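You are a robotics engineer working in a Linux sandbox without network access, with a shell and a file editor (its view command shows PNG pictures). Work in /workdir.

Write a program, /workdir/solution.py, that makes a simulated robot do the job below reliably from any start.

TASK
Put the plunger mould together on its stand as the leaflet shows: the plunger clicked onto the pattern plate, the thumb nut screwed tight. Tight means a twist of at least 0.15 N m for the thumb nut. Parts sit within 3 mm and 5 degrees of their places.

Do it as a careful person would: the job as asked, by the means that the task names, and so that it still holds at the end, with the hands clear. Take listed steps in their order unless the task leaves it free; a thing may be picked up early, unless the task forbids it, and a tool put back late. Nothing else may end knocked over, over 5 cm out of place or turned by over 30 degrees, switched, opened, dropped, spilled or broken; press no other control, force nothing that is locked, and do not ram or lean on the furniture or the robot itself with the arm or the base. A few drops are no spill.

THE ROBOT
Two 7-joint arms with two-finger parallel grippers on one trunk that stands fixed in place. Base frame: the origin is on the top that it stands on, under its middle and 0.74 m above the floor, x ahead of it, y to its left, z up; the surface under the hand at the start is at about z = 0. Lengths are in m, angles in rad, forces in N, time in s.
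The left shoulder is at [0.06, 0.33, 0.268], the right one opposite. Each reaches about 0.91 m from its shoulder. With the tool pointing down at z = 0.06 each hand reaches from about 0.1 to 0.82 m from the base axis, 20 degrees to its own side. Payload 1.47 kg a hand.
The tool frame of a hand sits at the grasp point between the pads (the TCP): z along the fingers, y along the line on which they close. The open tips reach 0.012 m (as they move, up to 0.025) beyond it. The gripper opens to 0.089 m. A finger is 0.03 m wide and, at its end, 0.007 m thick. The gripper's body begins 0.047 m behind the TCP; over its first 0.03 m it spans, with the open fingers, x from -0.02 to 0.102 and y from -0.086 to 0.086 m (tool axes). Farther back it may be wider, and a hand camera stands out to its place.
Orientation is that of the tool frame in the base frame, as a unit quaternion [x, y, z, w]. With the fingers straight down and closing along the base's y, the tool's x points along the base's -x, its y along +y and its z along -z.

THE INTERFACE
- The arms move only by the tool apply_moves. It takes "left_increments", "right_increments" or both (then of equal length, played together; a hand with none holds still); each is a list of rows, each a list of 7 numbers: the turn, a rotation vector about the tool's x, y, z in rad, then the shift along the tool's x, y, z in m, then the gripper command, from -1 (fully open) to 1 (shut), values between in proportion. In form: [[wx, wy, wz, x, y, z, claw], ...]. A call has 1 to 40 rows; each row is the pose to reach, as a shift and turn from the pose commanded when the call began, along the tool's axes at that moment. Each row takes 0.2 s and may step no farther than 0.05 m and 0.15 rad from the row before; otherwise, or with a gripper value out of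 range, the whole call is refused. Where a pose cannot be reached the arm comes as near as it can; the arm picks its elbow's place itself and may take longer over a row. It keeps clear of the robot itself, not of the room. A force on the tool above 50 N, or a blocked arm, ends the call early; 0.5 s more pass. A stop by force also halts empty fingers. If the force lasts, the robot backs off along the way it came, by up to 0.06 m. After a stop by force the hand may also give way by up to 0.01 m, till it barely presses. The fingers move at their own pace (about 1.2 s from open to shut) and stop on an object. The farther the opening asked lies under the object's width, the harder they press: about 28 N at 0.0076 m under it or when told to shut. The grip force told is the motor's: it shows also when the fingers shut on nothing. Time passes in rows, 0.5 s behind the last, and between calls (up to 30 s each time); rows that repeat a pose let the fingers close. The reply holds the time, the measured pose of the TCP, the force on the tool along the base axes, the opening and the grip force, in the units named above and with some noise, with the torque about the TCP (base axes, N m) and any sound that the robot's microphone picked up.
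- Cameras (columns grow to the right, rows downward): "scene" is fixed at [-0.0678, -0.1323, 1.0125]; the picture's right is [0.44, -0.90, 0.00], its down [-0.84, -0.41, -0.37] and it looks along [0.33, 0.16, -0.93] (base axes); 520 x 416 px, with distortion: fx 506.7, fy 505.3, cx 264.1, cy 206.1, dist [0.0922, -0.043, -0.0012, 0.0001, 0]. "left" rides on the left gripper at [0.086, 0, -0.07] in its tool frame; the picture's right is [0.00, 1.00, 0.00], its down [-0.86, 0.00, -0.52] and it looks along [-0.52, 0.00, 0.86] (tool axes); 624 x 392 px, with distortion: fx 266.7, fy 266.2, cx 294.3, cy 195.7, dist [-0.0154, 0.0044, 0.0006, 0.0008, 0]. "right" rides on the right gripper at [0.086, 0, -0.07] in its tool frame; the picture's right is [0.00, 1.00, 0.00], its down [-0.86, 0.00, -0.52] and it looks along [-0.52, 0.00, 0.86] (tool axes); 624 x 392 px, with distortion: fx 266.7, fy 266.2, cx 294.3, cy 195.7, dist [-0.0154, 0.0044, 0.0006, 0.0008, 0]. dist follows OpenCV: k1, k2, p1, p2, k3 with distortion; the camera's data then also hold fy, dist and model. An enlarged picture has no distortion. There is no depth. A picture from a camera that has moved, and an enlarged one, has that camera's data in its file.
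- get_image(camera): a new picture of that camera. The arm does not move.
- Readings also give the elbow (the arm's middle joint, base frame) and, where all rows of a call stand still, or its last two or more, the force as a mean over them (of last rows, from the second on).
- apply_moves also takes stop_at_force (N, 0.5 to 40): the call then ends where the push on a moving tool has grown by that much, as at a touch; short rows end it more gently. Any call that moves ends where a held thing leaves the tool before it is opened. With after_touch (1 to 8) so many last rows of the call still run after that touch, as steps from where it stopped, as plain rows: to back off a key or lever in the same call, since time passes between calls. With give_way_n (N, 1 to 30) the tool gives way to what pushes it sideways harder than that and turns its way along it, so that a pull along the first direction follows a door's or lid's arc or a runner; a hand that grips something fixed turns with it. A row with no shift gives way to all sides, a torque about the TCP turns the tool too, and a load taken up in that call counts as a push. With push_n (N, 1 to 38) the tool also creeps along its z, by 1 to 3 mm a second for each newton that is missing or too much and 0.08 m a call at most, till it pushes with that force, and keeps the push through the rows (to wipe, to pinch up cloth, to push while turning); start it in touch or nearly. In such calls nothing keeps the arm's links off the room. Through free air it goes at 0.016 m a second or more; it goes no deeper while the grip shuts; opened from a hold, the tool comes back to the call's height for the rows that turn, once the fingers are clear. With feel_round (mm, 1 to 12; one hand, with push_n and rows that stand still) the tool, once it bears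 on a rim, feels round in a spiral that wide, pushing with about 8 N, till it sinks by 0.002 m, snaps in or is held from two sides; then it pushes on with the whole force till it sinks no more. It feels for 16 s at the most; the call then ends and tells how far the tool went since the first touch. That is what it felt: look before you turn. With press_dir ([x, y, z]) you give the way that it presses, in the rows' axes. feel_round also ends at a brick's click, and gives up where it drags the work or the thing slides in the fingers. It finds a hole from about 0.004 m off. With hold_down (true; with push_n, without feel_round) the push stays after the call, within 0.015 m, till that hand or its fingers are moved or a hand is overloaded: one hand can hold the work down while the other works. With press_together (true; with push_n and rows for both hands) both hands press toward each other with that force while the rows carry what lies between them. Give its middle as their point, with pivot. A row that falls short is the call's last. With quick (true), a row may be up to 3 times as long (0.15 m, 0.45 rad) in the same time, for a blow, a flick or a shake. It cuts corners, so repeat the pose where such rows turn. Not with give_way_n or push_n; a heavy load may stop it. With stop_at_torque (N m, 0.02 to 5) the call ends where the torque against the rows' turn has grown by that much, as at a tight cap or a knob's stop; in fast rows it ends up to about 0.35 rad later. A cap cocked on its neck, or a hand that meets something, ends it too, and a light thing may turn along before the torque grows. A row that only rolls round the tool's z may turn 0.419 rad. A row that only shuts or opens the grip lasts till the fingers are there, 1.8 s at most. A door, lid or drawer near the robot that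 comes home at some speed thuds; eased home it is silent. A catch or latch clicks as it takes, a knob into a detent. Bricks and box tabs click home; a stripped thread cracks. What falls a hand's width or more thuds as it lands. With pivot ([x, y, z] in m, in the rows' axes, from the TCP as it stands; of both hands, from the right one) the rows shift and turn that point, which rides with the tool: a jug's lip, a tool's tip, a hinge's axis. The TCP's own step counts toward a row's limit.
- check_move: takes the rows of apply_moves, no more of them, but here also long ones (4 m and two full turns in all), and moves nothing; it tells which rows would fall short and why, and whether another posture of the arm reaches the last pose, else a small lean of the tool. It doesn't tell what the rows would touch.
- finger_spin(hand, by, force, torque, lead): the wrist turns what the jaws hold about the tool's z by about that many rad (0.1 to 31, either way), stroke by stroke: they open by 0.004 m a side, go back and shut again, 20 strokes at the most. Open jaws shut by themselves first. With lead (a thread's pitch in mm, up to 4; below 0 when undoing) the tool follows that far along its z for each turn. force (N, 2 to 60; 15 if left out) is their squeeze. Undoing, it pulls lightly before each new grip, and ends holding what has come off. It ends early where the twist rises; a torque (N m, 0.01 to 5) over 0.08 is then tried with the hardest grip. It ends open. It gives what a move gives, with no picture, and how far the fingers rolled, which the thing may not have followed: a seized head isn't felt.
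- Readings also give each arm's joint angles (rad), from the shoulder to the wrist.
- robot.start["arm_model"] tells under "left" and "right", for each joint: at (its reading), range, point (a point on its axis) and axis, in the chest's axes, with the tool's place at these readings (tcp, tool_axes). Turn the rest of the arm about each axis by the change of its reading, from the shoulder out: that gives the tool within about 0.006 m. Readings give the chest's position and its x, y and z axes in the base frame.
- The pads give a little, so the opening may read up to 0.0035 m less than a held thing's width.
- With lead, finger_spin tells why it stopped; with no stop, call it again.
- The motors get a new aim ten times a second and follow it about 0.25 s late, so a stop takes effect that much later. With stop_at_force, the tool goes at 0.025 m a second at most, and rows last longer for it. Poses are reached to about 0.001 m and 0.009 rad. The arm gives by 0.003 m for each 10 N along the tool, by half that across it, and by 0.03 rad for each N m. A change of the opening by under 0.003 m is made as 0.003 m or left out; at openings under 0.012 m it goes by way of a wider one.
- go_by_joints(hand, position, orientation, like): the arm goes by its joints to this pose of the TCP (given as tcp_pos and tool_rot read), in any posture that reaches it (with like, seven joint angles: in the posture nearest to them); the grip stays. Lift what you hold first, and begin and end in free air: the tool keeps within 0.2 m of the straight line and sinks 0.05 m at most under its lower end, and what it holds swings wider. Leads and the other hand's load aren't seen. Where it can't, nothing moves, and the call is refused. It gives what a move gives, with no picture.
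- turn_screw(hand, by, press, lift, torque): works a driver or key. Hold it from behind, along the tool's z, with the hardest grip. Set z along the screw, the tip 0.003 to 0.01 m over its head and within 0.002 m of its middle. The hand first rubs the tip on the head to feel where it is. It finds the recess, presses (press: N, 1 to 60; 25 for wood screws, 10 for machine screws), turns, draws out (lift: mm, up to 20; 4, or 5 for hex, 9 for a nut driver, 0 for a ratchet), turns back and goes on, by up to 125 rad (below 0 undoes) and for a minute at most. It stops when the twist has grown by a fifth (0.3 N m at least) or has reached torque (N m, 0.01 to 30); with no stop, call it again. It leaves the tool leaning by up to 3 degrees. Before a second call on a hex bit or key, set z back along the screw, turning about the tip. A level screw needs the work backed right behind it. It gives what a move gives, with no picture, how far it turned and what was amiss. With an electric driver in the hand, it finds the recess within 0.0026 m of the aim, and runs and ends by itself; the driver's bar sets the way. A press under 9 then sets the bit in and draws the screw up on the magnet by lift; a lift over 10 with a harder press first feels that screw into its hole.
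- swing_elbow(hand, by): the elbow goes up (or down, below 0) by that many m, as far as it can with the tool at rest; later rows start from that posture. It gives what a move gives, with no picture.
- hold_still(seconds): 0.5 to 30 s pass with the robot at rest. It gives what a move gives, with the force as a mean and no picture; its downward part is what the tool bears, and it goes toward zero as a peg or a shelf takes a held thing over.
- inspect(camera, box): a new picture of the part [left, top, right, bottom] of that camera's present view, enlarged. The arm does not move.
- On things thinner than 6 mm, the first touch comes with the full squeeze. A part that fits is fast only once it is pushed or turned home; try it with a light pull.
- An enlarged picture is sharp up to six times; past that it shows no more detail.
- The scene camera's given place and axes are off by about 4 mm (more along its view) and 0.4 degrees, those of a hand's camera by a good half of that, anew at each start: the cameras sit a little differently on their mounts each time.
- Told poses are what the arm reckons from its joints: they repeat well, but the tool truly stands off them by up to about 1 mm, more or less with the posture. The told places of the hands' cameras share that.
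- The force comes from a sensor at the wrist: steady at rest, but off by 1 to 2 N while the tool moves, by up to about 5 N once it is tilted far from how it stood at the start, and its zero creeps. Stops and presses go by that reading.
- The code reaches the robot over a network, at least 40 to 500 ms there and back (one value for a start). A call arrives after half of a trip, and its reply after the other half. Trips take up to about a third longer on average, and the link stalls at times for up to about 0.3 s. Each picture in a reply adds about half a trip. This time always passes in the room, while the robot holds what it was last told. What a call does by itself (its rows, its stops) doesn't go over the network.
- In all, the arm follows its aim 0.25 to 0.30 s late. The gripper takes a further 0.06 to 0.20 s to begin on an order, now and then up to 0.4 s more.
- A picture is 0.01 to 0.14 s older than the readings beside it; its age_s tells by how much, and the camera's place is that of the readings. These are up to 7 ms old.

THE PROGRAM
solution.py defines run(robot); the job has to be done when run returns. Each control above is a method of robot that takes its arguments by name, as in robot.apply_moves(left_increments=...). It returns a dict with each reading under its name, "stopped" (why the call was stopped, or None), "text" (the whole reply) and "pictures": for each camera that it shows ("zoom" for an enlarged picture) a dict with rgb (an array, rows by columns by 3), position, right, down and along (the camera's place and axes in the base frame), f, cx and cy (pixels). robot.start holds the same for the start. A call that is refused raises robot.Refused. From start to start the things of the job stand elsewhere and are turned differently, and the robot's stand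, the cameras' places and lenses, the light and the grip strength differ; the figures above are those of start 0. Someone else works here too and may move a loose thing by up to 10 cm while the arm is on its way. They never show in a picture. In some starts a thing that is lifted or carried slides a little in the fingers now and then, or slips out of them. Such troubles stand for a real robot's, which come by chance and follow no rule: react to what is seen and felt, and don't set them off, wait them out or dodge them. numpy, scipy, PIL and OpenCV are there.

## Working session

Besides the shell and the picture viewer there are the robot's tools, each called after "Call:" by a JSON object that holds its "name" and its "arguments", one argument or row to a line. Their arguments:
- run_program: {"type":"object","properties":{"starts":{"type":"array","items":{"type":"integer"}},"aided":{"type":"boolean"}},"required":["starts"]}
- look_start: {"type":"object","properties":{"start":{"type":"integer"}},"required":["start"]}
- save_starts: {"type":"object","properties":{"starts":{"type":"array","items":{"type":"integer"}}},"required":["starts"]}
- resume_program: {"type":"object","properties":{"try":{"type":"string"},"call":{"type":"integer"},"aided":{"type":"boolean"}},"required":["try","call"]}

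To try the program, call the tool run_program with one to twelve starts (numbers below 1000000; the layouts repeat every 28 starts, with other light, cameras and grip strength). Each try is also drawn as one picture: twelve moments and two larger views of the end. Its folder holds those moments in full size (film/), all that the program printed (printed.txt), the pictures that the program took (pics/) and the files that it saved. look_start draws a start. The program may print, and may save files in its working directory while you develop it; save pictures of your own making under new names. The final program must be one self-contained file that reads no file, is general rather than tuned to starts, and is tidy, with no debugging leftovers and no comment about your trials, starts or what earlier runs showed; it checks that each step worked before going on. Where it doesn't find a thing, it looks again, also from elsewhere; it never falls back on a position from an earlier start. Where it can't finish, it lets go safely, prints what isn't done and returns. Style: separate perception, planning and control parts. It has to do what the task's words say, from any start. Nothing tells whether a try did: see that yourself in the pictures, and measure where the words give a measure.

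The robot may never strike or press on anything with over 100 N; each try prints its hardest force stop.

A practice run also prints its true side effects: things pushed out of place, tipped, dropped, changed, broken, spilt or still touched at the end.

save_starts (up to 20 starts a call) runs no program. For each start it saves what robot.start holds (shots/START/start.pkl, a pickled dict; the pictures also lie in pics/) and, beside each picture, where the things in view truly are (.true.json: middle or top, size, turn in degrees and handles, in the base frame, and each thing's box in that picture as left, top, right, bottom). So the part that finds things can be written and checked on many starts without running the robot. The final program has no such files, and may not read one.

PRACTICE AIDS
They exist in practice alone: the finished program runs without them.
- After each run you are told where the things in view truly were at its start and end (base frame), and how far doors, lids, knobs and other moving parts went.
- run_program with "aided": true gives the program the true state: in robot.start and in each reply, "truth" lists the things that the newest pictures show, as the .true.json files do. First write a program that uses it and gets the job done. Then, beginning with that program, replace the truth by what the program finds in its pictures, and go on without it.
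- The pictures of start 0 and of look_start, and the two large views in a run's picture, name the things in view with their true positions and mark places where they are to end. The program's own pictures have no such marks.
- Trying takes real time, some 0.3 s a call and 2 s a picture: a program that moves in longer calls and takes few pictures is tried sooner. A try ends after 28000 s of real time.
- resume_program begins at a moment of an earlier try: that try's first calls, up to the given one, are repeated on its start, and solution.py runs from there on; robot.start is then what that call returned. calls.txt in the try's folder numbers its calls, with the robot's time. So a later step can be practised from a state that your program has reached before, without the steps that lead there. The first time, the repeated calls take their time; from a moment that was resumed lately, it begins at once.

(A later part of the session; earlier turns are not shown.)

```bash
cd /workdir; cat src/50_arm.py src/60_job.py
```

```text
# =============================================================================
# Control: the robot's calls
# =============================================================================

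GIVE = 0.0003       # how far the arm gives along the tool for each newton
SHUT = 1.0


def claw_for(gap):
    return float(max(1 - 2 * gap / FULL_GAP, -1))


class Rig:
    """The robot, with the newest readings of both arms."""

    def __init__(self, robot):
        self.robot = robot
        self.arms = {hand: Arm(self, hand, robot.start) for hand in HANDS}

    def call(self, control, **arguments):
        try:
            reply = getattr(self.robot, control)(**arguments)
        except self.robot.Refused as refusal:
            raise Trouble(f"the robot refused a call: {refusal}") from None
        for arm in self.arms.values():
            arm.read(reply)
        return reply

    def rest(self):
        """Let the arms come to rest, and take steady readings."""
        self.call("hold_still", seconds=0.5)

    def robot_balls(self):
        """Centres and radii of balls that cover the robot in pictures."""
        arms = [replace(arm.body, load=None).balls() for arm in self.arms.values()]
        balls = np.vstack([np.vstack(arms) * (1, 1, 1, 1.1) + (0, 0, 0, 0.003), balls_along(MAST, 0.6) + (0, 0, 0, 0.005),
                           [(*arm.body.chain.foot, 0.072) for arm in self.arms.values()]])
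        return balls[:, :3], balls[:, 3]


class Arm:
    """One arm with its gripper and camera."""

    def __init__(self, rig, hand, start):
        self.rig, self.hand = rig, hand
        self.body = Body(Chain(start, hand), np.zeros(7), FULL_GAP)
        self.claw = -1.0
        self.lens, self.mount, self.balance = start["pictures"][hand], CAMERA, None
        self.tool = self.force = self.torque = None
        self.read(start)

    def read(self, reply):
        if f"{self.hand}_tcp_pos" in reply:
            get = lambda name: np.array(reply[f"{self.hand}_{name}"], float)
            self.tool = pose(Rotation.from_quat(get("tool_rot")).as_matrix(), get("tcp_pos"))
            self.force, self.torque = get("ft_force"), get("wrist_torque")
            self.body.joints, self.body.gap = get("joint angles"), float(get("finger_gap"))

    @property
    def held(self):
        """The load, in the base frame."""
        return self.body.load.moved(self.tool)

    def picture(self):
        return self.rig.call("get_image", camera=self.hand)["pictures"][self.hand]

    def close_up(self, points, margin):
        """An enlarged picture of the points, with a margin (m) round them."""
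        whole = Picture(self.lens, self.tool @ self.mount)
        pixels, border = whole.project(points), margin * whole.focal[0] / whole.depth(points).min()
        size = (whole.width, whole.height)
        low, high = np.clip(pixels.min(0) - border, 0, size), np.clip(pixels.max(0) + border, 0, size)
        if (high - low).min() < 12:
            raise Trouble("what was to be looked at is out of view")
        reply = self.rig.call("inspect", camera=self.hand, box=[int(edge) for edge in (*low, *high)])
        return Picture(reply["pictures"]["zoom"], self.tool @ self.mount)

    def fingers(self):
        return finger_blocks(self.tool, self.body.gap)

    def play(self, rows, **options):
        """Run rows of (turn, shift, claw); without a claw the grip stays as it is."""
        rows = [[*map(float, row), self.claw][:7] for row in rows]
        self.claw = rows[-1][6]
        return self.checked(self.rig.call("apply_moves", **{f"{self.hand}_increments": rows}, **options), bool(options))

    def checked(self, reply, may_stop):
        load = self.body.load
        if load and self.body.gap < 0.6 * FITTING_GRIPS[load.kind][0].width:
            self.body.load = None
            raise Trouble(f"the {load.kind.name} slipped out of the fingers")
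        if reply["stopped"] and not may_stop:
            raise Trouble(f"the {self.hand} arm was stopped: {reply['stopped']}")
        return reply

    def miss(self, target):
        """The turn and shift that lead to a pose, in the tool frame."""
        change = inverse(self.tool) @ target
        return np.r_[rotation_vector(change), place_of(change)]

    def rows_to(self, target, stride=0.02, twist=0.14):
        """Rows that lead straight to a pose, each by a stride (m) or twist (rad) at most."""
        change = self.miss(target)
        count = int(np.clip(np.ceil(max(norm(change[:3]) / twist, norm(change[3:]) / stride)), 1, 40))
        return np.linspace(0, change, count + 1)[1:]

    def confirm(self, target):
        left = self.miss(target)
        if norm(left[3:]) > 0.005 or norm(left[:3]) > 0.05:
            raise Trouble(f"the {self.hand} arm falls short of a pose")

    def move(self, target):
        """Go straight to a pose through free air."""
        self.play(self.rows_to(target))
        self.confirm(target)

    def rise(self, height):
        self.move(shift(Z * height) @ self.tool)

    def feel(self, target, force=3.0, stride=0.003):
        """Go slowly toward a pose until something is touched; tells whether it was."""
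        touched = bool(self.play(self.rows_to(target, stride), stop_at_force=force)["stopped"])
        if not touched:
            self.confirm(target)
        return touched

    def roll(self, angle, twist=0.14, sink=0.0, **options):
        """Roll about the tool's axis, and sink along it; tells whether that was stopped."""
        return bool(self.play(self.rows_to(self.tool @ turn(Z * angle) @ shift(Z * sink), twist=twist), **options)["stopped"])

    def regrip(self, target, gap):
        """Open, go to a pose and shut again."""
        rows = np.vstack([np.zeros(6), self.rows_to(target)])
        self.play([(*row, claw_for(gap)) for row in rows] + [(*rows[-1], SHUT)])
        self.confirm(target)

    def press(self, force, **options):
        """Push straight down with a force."""
        down = [float(part) for part in -Z @ self.tool[:3, :3]]
        return self.play(np.zeros((5, 6)), push_n=force, press_dir=down, **options)

    def ease(self, unloaded):
        """Take a downward push off, till the force reads as it did in free air."""
        for _ in range(3):
            push = (self.force - unloaded)[2]
            if push < 2.0:
                return
            self.play(self.rows_to(shift(Z * GIVE * push) @ self.tool))

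    def follow(self, postures):
        """Go by the joints through postures, in short legs."""
        chain = self.body.chain
        for start, end in itertools.pairwise(postures):
            legs = int(np.ceil(np.max(np.abs(end - start) / (0.7, 0.7, 0.7, 0.7, 0.7, 0.7, 1.6)) + 1e-6))
            for joints in np.linspace(start, end, legs + 1)[1:]:
                tool = chain.tool(joints)
                self.checked(self.rig.call("go_by_joints", hand=self.hand, position=place_of(tool).tolist(), like=joints.tolist(),
                                           orientation=Rotation.from_matrix(tool[:3, :3]).as_quat().tolist()), False)

    def open(self, gap):
        self.body.load = None
        self.claw = claw_for(gap)
        if abs(self.body.gap - gap) > 0.002:
            self.play(np.zeros((1, 6)))

    def shut(self):
        self.claw = SHUT
        self.play(np.zeros((1, 6)))


# =============================================================================
# The job
# =============================================================================

TRIES = 3
TIGHT = 0.24        # the twist that the nut is given (N m)
# How far over its seat a part is home when the hand has lowered it.
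HOME = {PLATE: 0.002, PLUNGER: 0.0055, BARREL: 0.003, SPRING: 0.003, COLLAR: 0.003, HANDLE: 0.003, NUT: 0.0105}


class Job:
    def __init__(self, robot):
        self.rig = Rig(robot)
        self.arms = self.rig.arms
        self.world = self.planner = None
        self.lookouts, self.grips = {}, {}

    # ---- Looking round ----

    def sweep(self, arm):
        """Four pictures all round, by rolling the wrist: (picture, the tool's pose, the robot's balls) each."""
        joints, shots = arm.body.joints, []
        for roll in np.copysign(1, joints[6]) * (np.clip(abs(joints[6]), 1.8, 2.9) - np.arange(4) * np.pi / 2):
            arm.follow([arm.body.joints, np.r_[joints[:6], roll]])
            shots.append((arm.picture(), arm.tool, self.rig.robot_balls()))
        return shots

    @staticmethod
    def views_of(arm, shots):
        return [View(Picture(data, tool @ arm.mount), arm.balance, balls) for data, tool, balls in shots]

    def first_look(self):
        """Look round from over the places where the hands start, and learn the cameras and the table."""
        views = []
        for arm in self.arms.values():
            arm.open(FULL_GAP)
            arm.rise(max(0.36 - arm.tool[2, 3], 0))
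            self.lookouts[arm.hand] = arm.body.joints
        for arm in self.arms.values():
            shots = self.sweep(arm)
            arm.mount = camera_mount([data for data, _, _ in shots], arm.body.gap)
            arm.balance = white_balance([Picture(data, tool @ arm.mount) for data, tool, _ in shots])
            views += self.views_of(arm, shots)
        self.world = World(find_table(views), {}, {})
        self.planner = Planner({hand: arm.body for hand, arm in self.arms.items()}, self.world)
        self.take_stock(views)

    def look_round(self, elsewhere):
        """Look round again, from where the hands first did or from elsewhere."""
        views, there = [], []
        for hand, arm in self.arms.items():
            arm.open(FULL_GAP)
            goals = ([] if elsewhere else [self.lookouts[hand]]) + self.planner.lookouts(hand)[:3]
            if any(self.travel(hand, goal) for goal in goals):
                there.append(arm)
        for arm in there:
            if self.planner.can_roll(arm.hand, arm.body.joints):
                views += self.views_of(arm, self.sweep(arm))
        self.take_stock(views)

    def take_stock(self, views):
        world = self.world
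        stand = world.mould.get(STAND)
        riders = [part.moved(inverse(stand.frame)) for kind, part in world.mould.items() if kind is not STAND]
        world.loose = find_things(views, world.table, {**world.loose, **world.mould}, riders)
        if stand:
            world.shift_mould(world.loose.pop(STAND).middle - stand.middle)
        elif STAND in world.loose:
            world.mould[STAND] = world.loose.pop(STAND)

    # ---- Getting about ----

    def travel(self, hand, goal):
        """Take an arm to a posture; tells whether there was a way."""
        if np.allclose(self.arms[hand].body.joints, goal, atol=0.01):
            return True
        path = self.planner.path(hand, goal)
        if path is not None:
            self.arms[hand].follow(path)
        return path is not None

    def make_way(self, *sites):
        """Take the idle arm out of the way of the other's sites; tells whether that could be done."""
        idle = other(sites[0].hand)
        return any(self.travel(idle, goal) for goal in self.planner.retreats(idle, np.vstack([site.postures for site in sites])))

    def bring(self, site, alone=True):
        """Take a hand to where it looks at a site."""
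        if (alone and not self.make_way(site)) or not self.travel(site.hand, site.postures[0]):
            self.planner.shun(site)
            raise Trouble(f"the {site.hand} arm finds no way to the {site.part.kind.name}")
        self.rig.rest()

    # ---- Looking closely ----

    def blockers(self, arm, *without):
        """All that may hide something from an arm's camera."""
        return [thing for thing in self.world.things() if thing.kind not in without] + arm.fingers() + ([arm.held] if arm.body.load else [])

    def see_loose(self, arm, part):
        seen = measure_resting(arm.close_up(corners_of(part), 0.014), part, self.blockers(arm, part.kind))
        if not seen:
            raise Trouble(f"the {part.kind.name} is not where it was")
        return seen

    def see_load(self, arm):
        """Measure how the load sits in the fingers; tells whether that is still about as it was taken."""
        held = arm.held
        seen = measure_held(arm.close_up(corners_of(held), 0.01), held, arm.tool, arm.body.gap, [])
        if held.kind is SPRING:
            return True
        if seen:
            arm.body.load = seen.moved(inverse(arm.tool))
        return seen and angle_between(axis_of(seen.frame), axis_of(held.frame)) < (0.05 if held.kind is NUT else 0.2)

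    def see_mould(self, arm):
        """Measure where the stand is, and how far the parts stand aside on it."""
        world = self.world
        picture = arm.close_up(np.concatenate([corners_of(part) for part in world.mould.values()]), 0.012)
        rounds = [kind for kind in world.mould if not kind.sides and kind is not SPRING]

        def aside(kinds, reach):
            return measure_mould(picture, [world.mould[kind] for kind in kinds], self.blockers(arm, *kinds), reach)

        whole = aside(rounds, 0.012)
        if whole is None:
            raise Trouble("the mould is not where it was")
        world.shift_mould(whole)
        if rounds[1:]:
            stand, parts = aside(rounds[:1], 0.002), aside(rounds[1:], 0.002)
            if stand is not None and parts is not None:
                world.shift_mould(stand)
                world.shift_mould(parts - stand, but=STAND)

    def see_top(self, arm):
        """Measure more finely where the plunger's tip is, or the nut on it. Gives the picture."""
        world = self.world
        part = world.mould.get(NUT) or world.mould[PLUNGER]
        picture = arm.close_up(np.array([world.top(), world.top() - 0.03 * Z]), 0.016)
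        aside = measure_mould(picture, [part], self.blockers(arm, part.kind), 0.002)
        if aside is not None:
            world.shift_mould(aside, but=STAND)
        return picture

    def see_square(self, arm, picture, yaw):
        """A yaw of the handle that matches the square under the plunger's tip, up to a stroke on from the given one."""
        shank = Thing(SHANK, self.world.seated(HANDLE, yaw - STROKE / 2).frame)
        return (measure_yaw(picture, shank, self.blockers(arm), np.pi / 2) or shank).yaw

    def see_handle(self, arm, yaw):
        """Measure how the handle is turned; of its two yaws, that nearer to the given one is noted."""
        handle = self.world.seated(HANDLE, yaw)
        picture = arm.close_up(circle(HANDLE.radius, 0, 12) + handle.top, 0.008)
        seen = measure_yaw(picture, handle, self.blockers(arm, HANDLE), np.pi)
        if not seen:
            raise Trouble("the handle is not to be seen on the mould")
        self.world.mould[HANDLE] = self.world.seated(HANDLE, seen.yaw)

    def see_seated(self, arm, kind):
        """Measure at what height a part sits on the mould."""
        part = self.world.mould[kind]
        seen = measure_height(arm.close_up(corners_of(part), 0.02), part, self.blockers(arm, kind))

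    # ---- Moving a part ----

    def take(self, site, grip):
        arm, kind = self.arms[site.hand], site.part.kind
        arm.open(grip.opening)
        self.bring(site)
        part = self.world.loose[kind] = self.see_loose(arm, site.part)
        planned = site.part.moved(inverse(site.poses[-1]))
        look, hover, grasp = line_to_part(part, placing(planned, part, site.poses[-1]))
        arm.move(hover)
        if arm.feel(grasp, stride=0.004):
            raise Trouble(f"the fingers met something at the {kind.name}")
        arm.shut()
        if abs(arm.body.gap - grip.width) > 0.003:
            raise Trouble(f"the fingers missed the {kind.name}")
        load = part.moved(inverse(arm.tool))
        arm.body.load, self.grips[arm.hand] = load.moved(shift(-Y * load.middle[1])), grip
        del self.world.loose[kind]
        arm.move(hover)
        arm.move(look)

    def put_down(self, site):
        arm = self.arms[site.hand]
        self.bring(site)
        self.see_load(arm)
        look, hover, bottom = line_to_part(site.part, placing(arm.body.load, site.part, site.poses[-1]))
        arm.move(hover)
        unloaded = arm.force
        if not arm.feel(shift(Z * 0.005) @ bottom):
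            arm.feel(shift(Z * -0.004) @ bottom, 2.0, 0.001)
        arm.ease(unloaded)
        arm.open(self.grips[arm.hand].opening)
        self.world.loose[site.part.kind] = site.part
        arm.move(hover)
        arm.move(look)

    def put_on(self, site):
        arm, kind, world = self.arms[site.hand], site.part.kind, self.world
        opening, yaw = self.grips[arm.hand].opening, site.part.yaw
        self.bring(site)
        if not self.see_load(arm):
            raise Trouble(f"the {kind.name} has slid in the fingers")
        self.see_mould(arm)
        if PLUNGER in world.mould:
            picture = self.see_top(arm)
            yaw = self.see_square(arm, picture, yaw) if kind is HANDLE else yaw
        goal = world.seated(kind, yaw)
        _, hover, bottom = line_to_seat(goal, placing(arm.body.load, goal, site.poses[-1]), world.top(), opening)
        arm.move(hover)
        arm.move(shift(Z * (world.top()[2] + 0.004 - SEAT[kind])) @ bottom)
        unloaded = arm.force
        self.lower(arm, bottom, unloaded)
        if kind is PLUNGER:
            arm.press(25)
            arm.ease(unloaded)
            arm.move(shift(Z * 0.002 - world.off_centre()) @ bottom)
            arm.feel(shift(Z * -0.002 - world.off_centre()) @ bottom, 2.0, 0.001)
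            world.shift_mould(-world.off_centre(), but=STAND)
        if kind is NUT:
            arm.press(6)
            arm.roll(STROKE, push_n=6)
        arm.ease(unloaded)
        left = arm.held
        arm.open(opening)
        world.mould[kind] = world.seated(kind, left.yaw)
        arm.rise(hover[2, 3] - arm.tool[2, 3] + 0.01 * (kind is NUT))
        self.rig.rest()
        self.see_seated(arm, kind)

    def lower(self, arm, bottom, unloaded):
        """Lower the load onto the mould until it is home, feeling round wherever it hangs."""
        kind = arm.body.load.kind
        to_go = lambda: arm.held.frame[2, 3] - SEAT[kind]
        for _ in range(5):
            arm.feel(shift(Z * -0.002) @ bottom, 3.0, 0.002)
            if to_go() < HOME[kind]:
                return
            if kind is HANDLE and to_go() < 0.0155:
                arm.press(5)
                arm.roll(STROKE, 0.1, push_n=5)
            else:
                arm.press(8, feel_round=4)
            arm.ease(unloaded)
            bottom = shift(-Z * to_go()) @ arm.tool
        raise Trouble(f"the {kind.name} does not go on")

    def fit(self, kind):
        """Put a part on the mould, by way of the table if need be."""
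        for _ in range(4):
            if kind not in self.world.loose or not self.world.mould:
                raise Trouble(f"the {kind.name if self.world.mould else STAND.name} is not in sight")
            transfer = self.planner.transfer(self.world.loose[kind])
            self.make_way(transfer.pick, transfer.drop)
            self.take(transfer.pick, transfer.grip)
            if transfer.final:
                return self.put_on(transfer.drop)
            self.put_down(transfer.drop)
        raise Trouble(f"the {kind.name} cannot be brought into reach")

    # ---- Screwing the nut tight ----

    def take_nut(self, arm, site):
        """From over the nut, come down and shut on it. Gives the tool's pose there."""
        self.rig.rest()
        self.see_top(arm)
        grasp = shift((self.world.top() - site.part.top) * (1, 1, 0) + 0.001 * Z) @ site.poses[-1]
        arm.move(shift(Z * 0.03) @ grasp)
        if arm.feel(grasp, stride=0.004):
            raise Trouble("the fingers met something at the nut")
        return grasp

    def swing_handle(self, arm, site, yaw):
        """Turn the nut, which takes the plunger and handle along, until the handle has a yaw."""
        opening = FITTING_GRIPS[NUT][0].opening
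        for _ in range(5):
            self.see_mould(arm)
            self.see_handle(arm, yaw)
            to_go = self.world.mould[HANDLE].yaw - yaw
            if abs(wrap(to_go)) < 0.12:
                return
            grasp, strokes = self.take_nut(arm, site), int(np.ceil(to_go % np.pi / STROKE))
            for _ in range(strokes):
                arm.regrip(grasp, opening)
                arm.roll(to_go % np.pi / strokes)
            arm.open(opening)
            arm.rise(0.03)
            arm.move(site.poses[0])
            self.rig.rest()
        raise Trouble("the handle does not turn to where it can be held")

    def hold_handle(self, arm, site):
        arm.open(0.04)
        self.bring(site, alone=False)
        self.see_mould(arm)
        _, near, grasp = self.world.mould[HANDLE].frame @ inverse(site.part.frame) @ site.poses
        arm.move(near)
        if arm.feel(grasp, stride=0.004):
            raise Trouble("the fingers met something at the handle")
        arm.shut()
        if abs(arm.body.gap - 2 * HANDLE.sides[1]) > 0.003:
            raise Trouble("the fingers missed the handle")
        return near

    def screw(self, arm, grasp):
        """Turn the nut stroke by stroke until it takes the twist."""
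        for _ in range(45):
            arm.regrip(grasp, 0.036)
            slack = arm.torque[2]
            if arm.roll(STROKE, 0.1, sink=0.001, stop_at_torque=0.08):
                while abs(arm.miss(grasp)[2]) < STROKE + 0.1:
                    self.rig.rest()
                    log("twist", arm.torque[2] - slack, arm.miss(grasp)[2], self.arms[other(arm.hand)].torque, self.arms[other(arm.hand)].force)
                    if arm.torque[2] - slack > TIGHT:
                        return
                    arm.play([(0, 0, 0.03, 0, 0, 0)])
        raise Trouble("the nut does not get tight")

    def tighten(self):
        hold, twist = self.planner.tightening(self.world.mould[HANDLE].yaw)
        holder, turner = self.arms[hold.hand], self.arms[twist.hand]
        opening = FITTING_GRIPS[NUT][0].opening
        turner.open(opening)
        self.bring(twist)
        self.swing_handle(turner, twist, hold.part.yaw)
        near = self.hold_handle(holder, hold)
        self.screw(turner, self.take_nut(turner, twist))
        turner.open(opening)
        turner.rise(0.03)
        turner.move(twist.poses[0])
        holder.open(0.04)
        holder.move(near)
        holder.move(hold.poses[0])
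        self.see_mould(turner)
        self.see_seated(turner, NUT)

    # ---- When a step goes wrong ----

    def withdraw(self):
        """Let go of what is not a load, and lift the hands clear, the higher one first."""
        for arm in sorted(self.arms.values(), key=lambda arm: -arm.tool[2, 3]):
            if arm.claw == SHUT and not arm.body.load:
                arm.open(arm.body.gap + 0.016)
            for _ in range(8):
                if not self.planner.is_clear(arm.hand):
                    arm.rise(0.03)

    def free_hands(self):
        self.withdraw()
        for hand, arm in self.arms.items():
            if arm.body.load:
                self.put_down(self.planner.aside(hand, self.grips[hand]))

    def persist(self, step, *arguments):
        """Try a step until it works, freeing the hands and looking round anew after each failure."""
        for attempt in range(TRIES):
            try:
                if attempt:
                    self.free_hands()
                    self.look_round(elsewhere=attempt % 2 == 0)
                return step(*arguments)
            except Trouble as trouble:
                if attempt == TRIES - 1:
                    raise
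                print(f"Trying again: {trouble}.")


def run(robot):
    job = Job(robot)
    job.first_look()
    for kind in PARTS:
        job.persist(job.fit, kind)
    job.persist(job.tighten)
```

```bash
cd /workdir; cat src/20_see.py
```

```text
# =============================================================================
# Perception: finding the table, the leaflet and the things
# =============================================================================

# Colours as (log red/green, log blue/green), counted from the table's, and how far they stray.
CHROMA = {"pink": (.70, .64, .30), "yellow": (.10, -.70, .18), "green": (-.81, -.15, .25),
          "wood": (.125, -.15, .09), "neutral": (-.11, .21, .10)}
CELL = 0.005
# A hand's camera in its tool frame, as drawn: x to the picture's right, y down the picture, z along the view.
CAMERA = pose(np.transpose([Y, unit(np.array([-.85587, 0, -.51719])), unit(np.array([-.51719, 0, .85587]))]), (0.0857, 0, -0.07))


class Picture:
    """A picture with its lens, taken by a camera at a pose."""

    def __init__(self, data, camera):
        self.rgb = data["rgb"]
        self.height, self.width = self.rgb.shape[:2]
        self.position, self.axes = place_of(camera), camera[:3, :3].T
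        self.focal = np.array([data["f"], data.get("fy", data["f"])])
        self.centre = np.array([data["cx"], data["cy"]])
        self.distortion = np.array(data.get("dist", np.zeros(5)), float)

    def depth(self, points):
        return (points - self.position) @ self.axes[2]

    def project(self, points):
        """Pixels (column, row) of points; those beside or behind the camera come out far off."""
        local = (points - self.position) @ self.axes.T
        xy = np.clip(local[..., :2] / np.maximum(local[..., 2:], 1e-3), -8, 8)
        k1, k2, p1, p2, k3 = self.distortion
        x, y = np.moveaxis(np.clip(xy, -1.5, 1.5), -1, 0)
        r2 = x * x + y * y
        bend = r2 * (k1 + r2 * (k2 + r2 * k3))
        extra = np.stack([x * bend + 2 * p1 * x * y + p2 * (r2 + 2 * x * x),
                          y * bend + 2 * p2 * x * y + p1 * (r2 + 2 * y * y)], -1)
        return (xy + extra) * self.focal + self.centre

    def inside(self, pixels, border=0):
        return np.all((pixels >= border) & (pixels <= np.array([self.width, self.height]) - 1 - border), -1)

    def ray(self, pixel):
        xy = cv2.undistortPoints(np.reshape((pixel - self.centre) / self.focal, (1, 1, 2)), np.eye(3), self.distortion)
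        return np.append(xy, 1) @ self.axes

    def at_height(self, pixel, height):
        ray = self.ray(pixel)
        return self.position + ray * (height - self.position[2]) / min(ray[2], -1e-3)

    def log_colour(self, blur):
        return np.log(cv2.GaussianBlur(self.rgb.astype(np.float32), (0, 0), blur) + 3)


def sample(image, pixels, outside=0.0):
    """The image's values at the pixels (rows, columns, 2)."""
    return cv2.remap(image, pixels.astype(np.float32), None, cv2.INTER_LINEAR, borderValue=(outside,) * 4)


def paint(mask, clouds, origin=0):
    """Fill the convex hull of each cloud of pixels."""
    for cloud in clouds:
        corners = np.round(np.clip(cloud - origin, -5000, 5000) * 16).astype(np.int32)
        cv2.fillConvexPoly(mask, cv2.convexHull(corners), 1, shift=4)
    return mask


def ball_clouds(picture, centres, radii):
    """The outlines of balls in a picture."""
    sight = unit(centres - picture.position)
    ahead = (sight @ picture.axes[2] > 0.3) & (picture.depth(centres) > 1.2 * radii)
    across = unit(np.cross(sight, picture.axes[1]))
    rim = circle(1, 0, 12)[:, :2] @ np.stack([across, np.cross(sight, across)], 1)
    return picture.project((centres[:, None] + radii[:, None, None] * rim)[ahead])


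def table_colour(picture):
    """The commonest (chroma, chroma, log brightness) of a picture on the table ahead of the robot."""
    x, y = np.meshgrid(np.arange(0.1, 0.45, CELL), np.arange(-0.3, 0.4, CELL))
    colour = sample(picture.log_colour(1.5), picture.project(np.stack([x, y, 0 * x], -1)), np.nan).reshape(-1, 3)
    colour = colour[np.isfinite(colour).all(1) & (colour[:, 1] > 3.6)]
    return np.c_[colour[:, 0] - colour[:, 1], colour[:, 2] - colour[:, 1], colour[:, 1]]


def white_balance(pictures):
    """The table's colour as one camera sees it: the yellower of the two commonest hues, the other being grey."""
    colours = np.concatenate([table_colour(picture) for picture in pictures])
    guesses = colours[::max(1, len(colours) // 300)]
    near = norm(colours[None, ::5, :2] - guesses[:, None, :2]) < 0.05
    greyer = norm(colours[None, ::5, :2] - guesses[:, None, :2] - CHROMA["neutral"][:2]) < 0.05
    best = guesses[np.argmax(near.sum(1) + np.minimum(greyer.sum(1), 20 * near.sum(1)))]
    return np.median(colours[norm(colours[:, :2] - best[:2]) < 0.06], 0)


class View:
    """A hand camera's whole picture, sorted into colours, with the robot left out."""

    def __init__(self, picture, balance, robot_balls):
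        self.picture = picture
        colour = picture.log_colour(0.7)
        chroma = colour[..., ::2] - colour[..., 1:2] - balance[:2]
        light = colour[..., 1] - balance[2]
        masks = {}
        for name, (a, b, stray) in CHROMA.items():
            share = chroma @ np.array([a, b]) / (a * a + b * b)
            masks[name] = (share > (0.38 if name == "neutral" else 0.5)) & (share < 2.3) & (norm(chroma - share[..., None] * (a, b)) < stray)
        masks["table"] = (norm(chroma) < 0.09) & (light > -1.0)
        masks["floor"] = (chroma @ unit(np.array(CHROMA["neutral"][:2])) > 0.42) & (chroma[..., 0] < -0.2) & (light > -1.0)
        dark = (light < -0.55) & (chroma[..., 1] > 0.08) & ~masks["pink"] & ~masks["green"]
        masks["dark or wood"] = dark | masks["wood"]
        masks["grey"] = masks["neutral"] & (light > -0.8)
        self.hidden = paint(np.zeros(light.shape, np.uint8), ball_clouds(picture, *robot_balls)) > 0
        self.hidden[-picture.height // 10:] = True
        self.masks = {name: mask & ~self.hidden for name, mask in masks.items()}

    def shows(self, name, points):
        """Whether the picture has a colour where the points (rows, columns, 3) would be."""
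        return sample(self.masks[name].view(np.uint8), self.picture.project(points)) > 0

    def covered_by(self, clouds, border):
        """The pixels that convex bodies cover, and a border round them."""
        pixels = [self.picture.project(cloud) for cloud in clouds if self.picture.depth(cloud).max() > 0.02]
        mask = paint(np.zeros(self.hidden.shape, np.uint8), pixels)
        return cv2.dilate(mask, np.ones((2 * border + 1,) * 2, np.uint8)) > 0


@dataclass(frozen=True)
class Table:
    """The table's edges (outward normal, distance, whether a wall stands there) and the leaflet's easel."""
    edges: tuple
    easel: np.ndarray

    def beyond(self, points):
        """How far points lie beyond the nearest edge; below zero on the table."""
        return np.max([points @ normal - distance for normal, distance, _ in self.edges], 0)

    def easel_corners(self):
        return carry(self.easel, [(back, side * EASEL_WIDTH / 2, height) for back, height in EASEL for side in (-1, 1)])

    def easel_distance(self, points):
        local = (points - place_of(self.easel)) @ self.easel[:3, :3]
        normals = unit(np.diff(EASEL, axis=0)[:, ::-1] * (-1, 1))
        outside = np.max(local[..., ::2] @ normals.T - np.sum(EASEL[:-1] * normals, 1), -1)
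        beside = np.abs(local[..., 1]) - EASEL_WIDTH / 2
        return np.where((outside > 0) & (beside > 0), np.hypot(outside, beside), np.maximum(outside, beside))


def find_table(views):
    """The table's rectangle, which of its edges have a wall, and the easel on it."""
    x, y = np.meshgrid(np.arange(-0.8, 1.3, CELL), np.arange(-1.2, 1.2, CELL))
    ground = np.stack([x, y, 0 * x], -1)
    top = np.any([view.shows("table", ground) for view in views], 0)
    solid = cv2.morphologyEx(top.view(np.uint8), cv2.MORPH_OPEN, np.ones((7, 7), np.uint8))
    count, labels, stats, _ = cv2.connectedComponentsWithStats(solid)
    if count < 2:
        raise Trouble("the table is not in view")
    cells = ground[labels == 1 + np.argmax(stats[1:, cv2.CC_STAT_AREA])]
    angle = np.radians(cv2.minAreaRect(cells[:, :2].astype(np.float32))[2])
    edges = []
    for quarter in range(4):
        normal, along = heading(angle + quarter * np.pi / 2), heading(angle + (quarter + 1) * np.pi / 2)
        distance = np.quantile(cells @ normal, 0.998)
        strip = (np.linspace((cells @ along).min(), (cells @ along).max(), 80)[:, None, None] * along
                 + (distance + np.linspace(0.03, 0.15, 8))[:, None] * normal)
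        open_room = sum(view.shows(name, strip).sum() for view in views for name in ("floor", "green"))
        wall = sum(view.shows("grey", strip).sum() for view in views)
        edges.append((normal, distance, open_room < 0.2 * wall + 20))
    off_table = Table(tuple(edges), None).beyond(ground) > 0
    return Table(tuple(edges), find_easel(views, ground[::2, ::2], top[::2, ::2], off_table[::2, ::2]))


def find_easel(views, ground, top, off_table):
    """The easel's pose: in the middle of its front edge, with x toward its back."""
    half = EASEL_WIDTH / 2
    offsets = ground[:51, :51] - ground[25, 25]
    guesses = []
    for yaw in np.radians(np.arange(0, 360, 5)):
        back, side = offsets @ heading(yaw), np.abs(offsets @ heading(yaw + np.pi / 2))
        under, before = [(side < half) & (back > low) & (back < high) for low, high in ((0, 0.1), (-0.03, 0))]
        score = (cv2.filter2D((~top & ~off_table).astype(np.float32), -1, under / under.sum())
                 + cv2.filter2D(top.astype(np.float32), -1, before / before.sum()))
        guesses.append((score.max(), *ground[np.unravel_index(score.argmax(), score.shape)][:2], yaw))

    face = lambda side, share: (share * EASEL[1, 0], side, share * EASEL[1, 1])
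    rim = [(side * half, share, side, 0) for side in (-1, 1) for share in np.linspace(0.03, 0.6, 12)]
    rim += [(side, 0, 0, -1) for side in np.linspace(-half, half, 16)]
    inner = np.array([face(s - step * ds, share - 3.4 * step * dh) for s, share, ds, dh in rim for step in (.003, .009, .02, .04)])
    outer = np.array([np.add(face(s, share), (step * dh, step * ds, 0)) for s, share, ds, dh in rim for step in (.003, .009, .02, .04)])

    def fit(guess):
        frame = shift([*guess[:2], 0]) @ turn(Z * guess[2])
        seen = sum(view.shows("table", carry(frame, np.stack([outer, inner]))).sum(1) for view in views)
        return seen[0] - 2.0 * seen[1], frame

    best = max((np.array(guess[1:]) for guess in sorted(guesses)[-6:]), key=lambda guess: fit(guess)[0])
    for step in (0.03, 0.02, 0.02, 0.01, 0.01, 0.005, 0.005, 0.002):
        near = [best + step * (a * heading(best[2]) / 2 + b * heading(best[2] + np.pi / 2) + 3 * c * Z)
                for a, b, c in itertools.product((0, -1, 1), repeat=3)]
        best = max(near, key=lambda guess: fit(guess)[0])
    return fit(best)[1]


class Search:
    """Looks for things in views by laying their outlines over the patches of their colour."""

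    def __init__(self, views, table):
        self.views, self.table = views, table
        self.blind, self.off_table = [], []
        for view in views:
            self.blind.append(view.hidden | view.covered_by([table.easel_corners()], 4))
            columns, rows = np.meshgrid(np.arange(view.picture.width), np.arange(view.picture.height))
            rays = np.dstack([(np.dstack([columns, rows]) - view.picture.centre) / view.picture.focal, 1 + 0 * rows]) @ view.picture.axes
            ground = view.picture.position - rays * view.picture.position[2] / np.minimum(rays[..., 2:], -1e-3)
            self.off_table.append(table.beyond(ground) > -0.012)

    def explain(self, things):
        """Leave out of further searches what these things cover."""
        for blind, view in zip(self.blind, self.views):
            blind |= view.covered_by([piece for thing in things for piece in thing.pieces()], 1)

    def evidence(self, index, colours):
        """+1 where a view has one of the colours, -1 where it has none, 0 where it cannot tell."""
        mask = np.any([self.views[index].masks[colour] for colour in colours], 0).view(np.uint8)
        mask = cv2.morphologyEx(mask, cv2.MORPH_CLOSE, np.ones((3, 3), np.uint8))
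        blind = self.blind[index] | (self.off_table[index] & bool(set(colours) - {"yellow", "pink"}))
        return np.where(blind, 0, 2.0 * mask - 1).astype(np.float32)

    @staticmethod
    def match(picture, evidence, things, reach):
        """Slide the things' outline by up to reach (m). Gives (agreement, share in view, pixels, the things there)."""
        pieces = [piece for thing in things for piece in thing.pieces(thing.kind.coloured)]
        middle = pieces[0].mean(0)
        spot = picture.project(middle)
        if min(picture.depth(piece).min() for piece in pieces) < 0.04 or not picture.inside(spot):
            return 0.0, 0.0, 0, things
        clouds = [picture.project(piece) for piece in pieces]
        low, high = np.concatenate(clouds).min(0), np.concatenate(clouds).max(0)
        scale = max(1.0, (high - low).max() / 70)
        rim = max(2, round(0.1 * (high - low).min() / scale))
        slide = int(np.ceil(reach * picture.focal[0] / picture.depth(middle) / scale))
        origin = low / scale - rim - 1
        size = np.ceil((high - low) / scale).astype(int) + 2 * rim + 3
        inner = paint(np.zeros(size[::-1] * 3, np.uint8), [(cloud / scale - origin) * 3 + 1 for cloud in clouds])
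        inner = cv2.resize(inner.astype(np.float32), size, interpolation=cv2.INTER_AREA)
        outer = cv2.dilate(inner, np.ones((2 * rim + 1,) * 2)) - inner
        window = cv2.warpAffine(evidence, np.c_[scale * np.eye(2), (origin - slide) * scale], size + 2 * slide,
                                flags=cv2.INTER_LINEAR | cv2.WARP_INVERSE_MAP)
        weights = inner / inner.sum() - outer / outer.sum()
        _, best, _, (column, row) = cv2.minMaxLoc(cv2.matchTemplate(window, weights, cv2.TM_CCORR))
        seen = np.abs(window[row:row + size[1], column:column + size[0]]) > 0.01
        moved = picture.at_height(spot + (np.array([column, row]) - slide) * scale, middle[2]) - middle
        return (best / max(np.sum(np.abs(weights) * seen), 0.5), np.sum(inner * seen) / inner.sum(),
                inner.sum() * scale ** 2, [thing.moved(shift(moved)) for thing in things])

    def proposals(self, picture, evidence, kind, riders):
        """For each patch of the right colour and size, the best fit in each way of resting."""
        _, _, stats, centres = cv2.connectedComponentsWithStats((evidence > 0).view(np.uint8))
        for area, centre in zip(stats[1:, cv2.CC_STAT_AREA], centres[1:]):
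            for tilt in kind.tilts:
                def lay(xy, yaw):
                    frame = kind.resting(xy, yaw, tilt)
                    return [Thing(kind, frame)] + [rider.moved(frame) for rider in riders]

                def fit(yaw, xy):
                    middle = np.mean([piece.mean(0) for piece in lay((0, 0), yaw)[0].pieces(kind.coloured)], 0)
                    xy = (picture.at_height(centre, middle[2]) - middle)[:2] if xy is None else xy
                    return (*self.match(picture, evidence, lay(xy, yaw), 0.3 * size), yaw)

                size = max(2 * kind.radius, kind.height, *(rider.middle[2] for rider in riders))
                spot = picture.at_height(centre, kind.height / 2)
                pixels = 2 * kind.radius * kind.height * (picture.focal[0] / norm(spot - picture.position)) ** 2
                if area < max(12, 0.1 * pixels) or self.table.beyond(spot) > 0.03:
                    continue
                turns = tilt not in (UPRIGHT, UPSIDE_DOWN) or kind.sides
                merit = lambda found: found[0] * np.sqrt(found[1])
                best = max((fit(yaw, None) for yaw in np.radians(np.arange(0, 360, 20) if turns else [0])), key=merit)
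                if best[0] > 0.25:
                    for step in (0.17, 0.08, 0.04) if turns else (0,):
                        best = max((fit(best[4] + change, best[3][0].middle) for change in {0, -step, step}), key=merit)
                    if best[0] > 0.45 and best[1] > 0.3:
                        yield best[3]

    def find(self, kind, riders=(), expected=None):
        """The thing of this kind that the views bear out best, or None. Riders sit on it, given in its frame."""
        colours = {kind.colour} | {rider.kind.colour for rider in riders}
        views = [(view.picture, self.evidence(index, colours)) for index, view in enumerate(self.views)]
        best_support, best = 0.0, None
        tried = []
        for things in (found for view in views for found in self.proposals(*view, kind, riders)):
            if any(np.allclose(things[0].frame[:3, 2:], other[:3, 2:], atol=0.003) for other in tried):
                continue
            tried.append(things[0].frame)
            fits = [self.match(*view, things, 0.008) for view in views]
            weights = [share ** 2 * min(1.0, np.sqrt(pixels) / 20) for _, share, pixels, _ in fits]
            support = sum(weight * (fit[0] - 0.55) for weight, fit in zip(weights, fits))
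            if expected is not None and norm(things[0].middle - expected.middle) < 0.015 and abs(things[0].tilt - expected.tilt) < 0.3:
                support += 0.08
            if support > max(best_support, 0.04) and self.table.beyond(things[0].middle) < 0:
                trust = [fit[1] ** 2 * fit[2] * max(fit[0] - 0.45, 0) ** 2 for fit in fits]
                middle = np.average([fit[3][0].middle for fit in fits], 0, trust)
                best_support, best = support, things[0].moved(shift(middle - things[0].middle))
        return best



def find_things(views, table, known, riders):
    """The things that the views show, by their kind. The riders sit on the stand, and are given in its frame."""
    search, found = Search(views, table), {}
    for kind in (TUB, STAND, BLOCK, PLATE, NUT, COLLAR, PLUNGER, HANDLE, BARREL, SPRING):
        if not any(rider.kind is kind for rider in riders):
            thing = search.find(kind, riders if kind is STAND else (), known.get(kind))
            thing = thing or (None if kind in PARTS else known.get(kind))
            if thing:
                found[kind] = thing
                search.explain([thing] + [rider.moved(thing.frame) for rider in riders if kind is STAND])
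    return found
```

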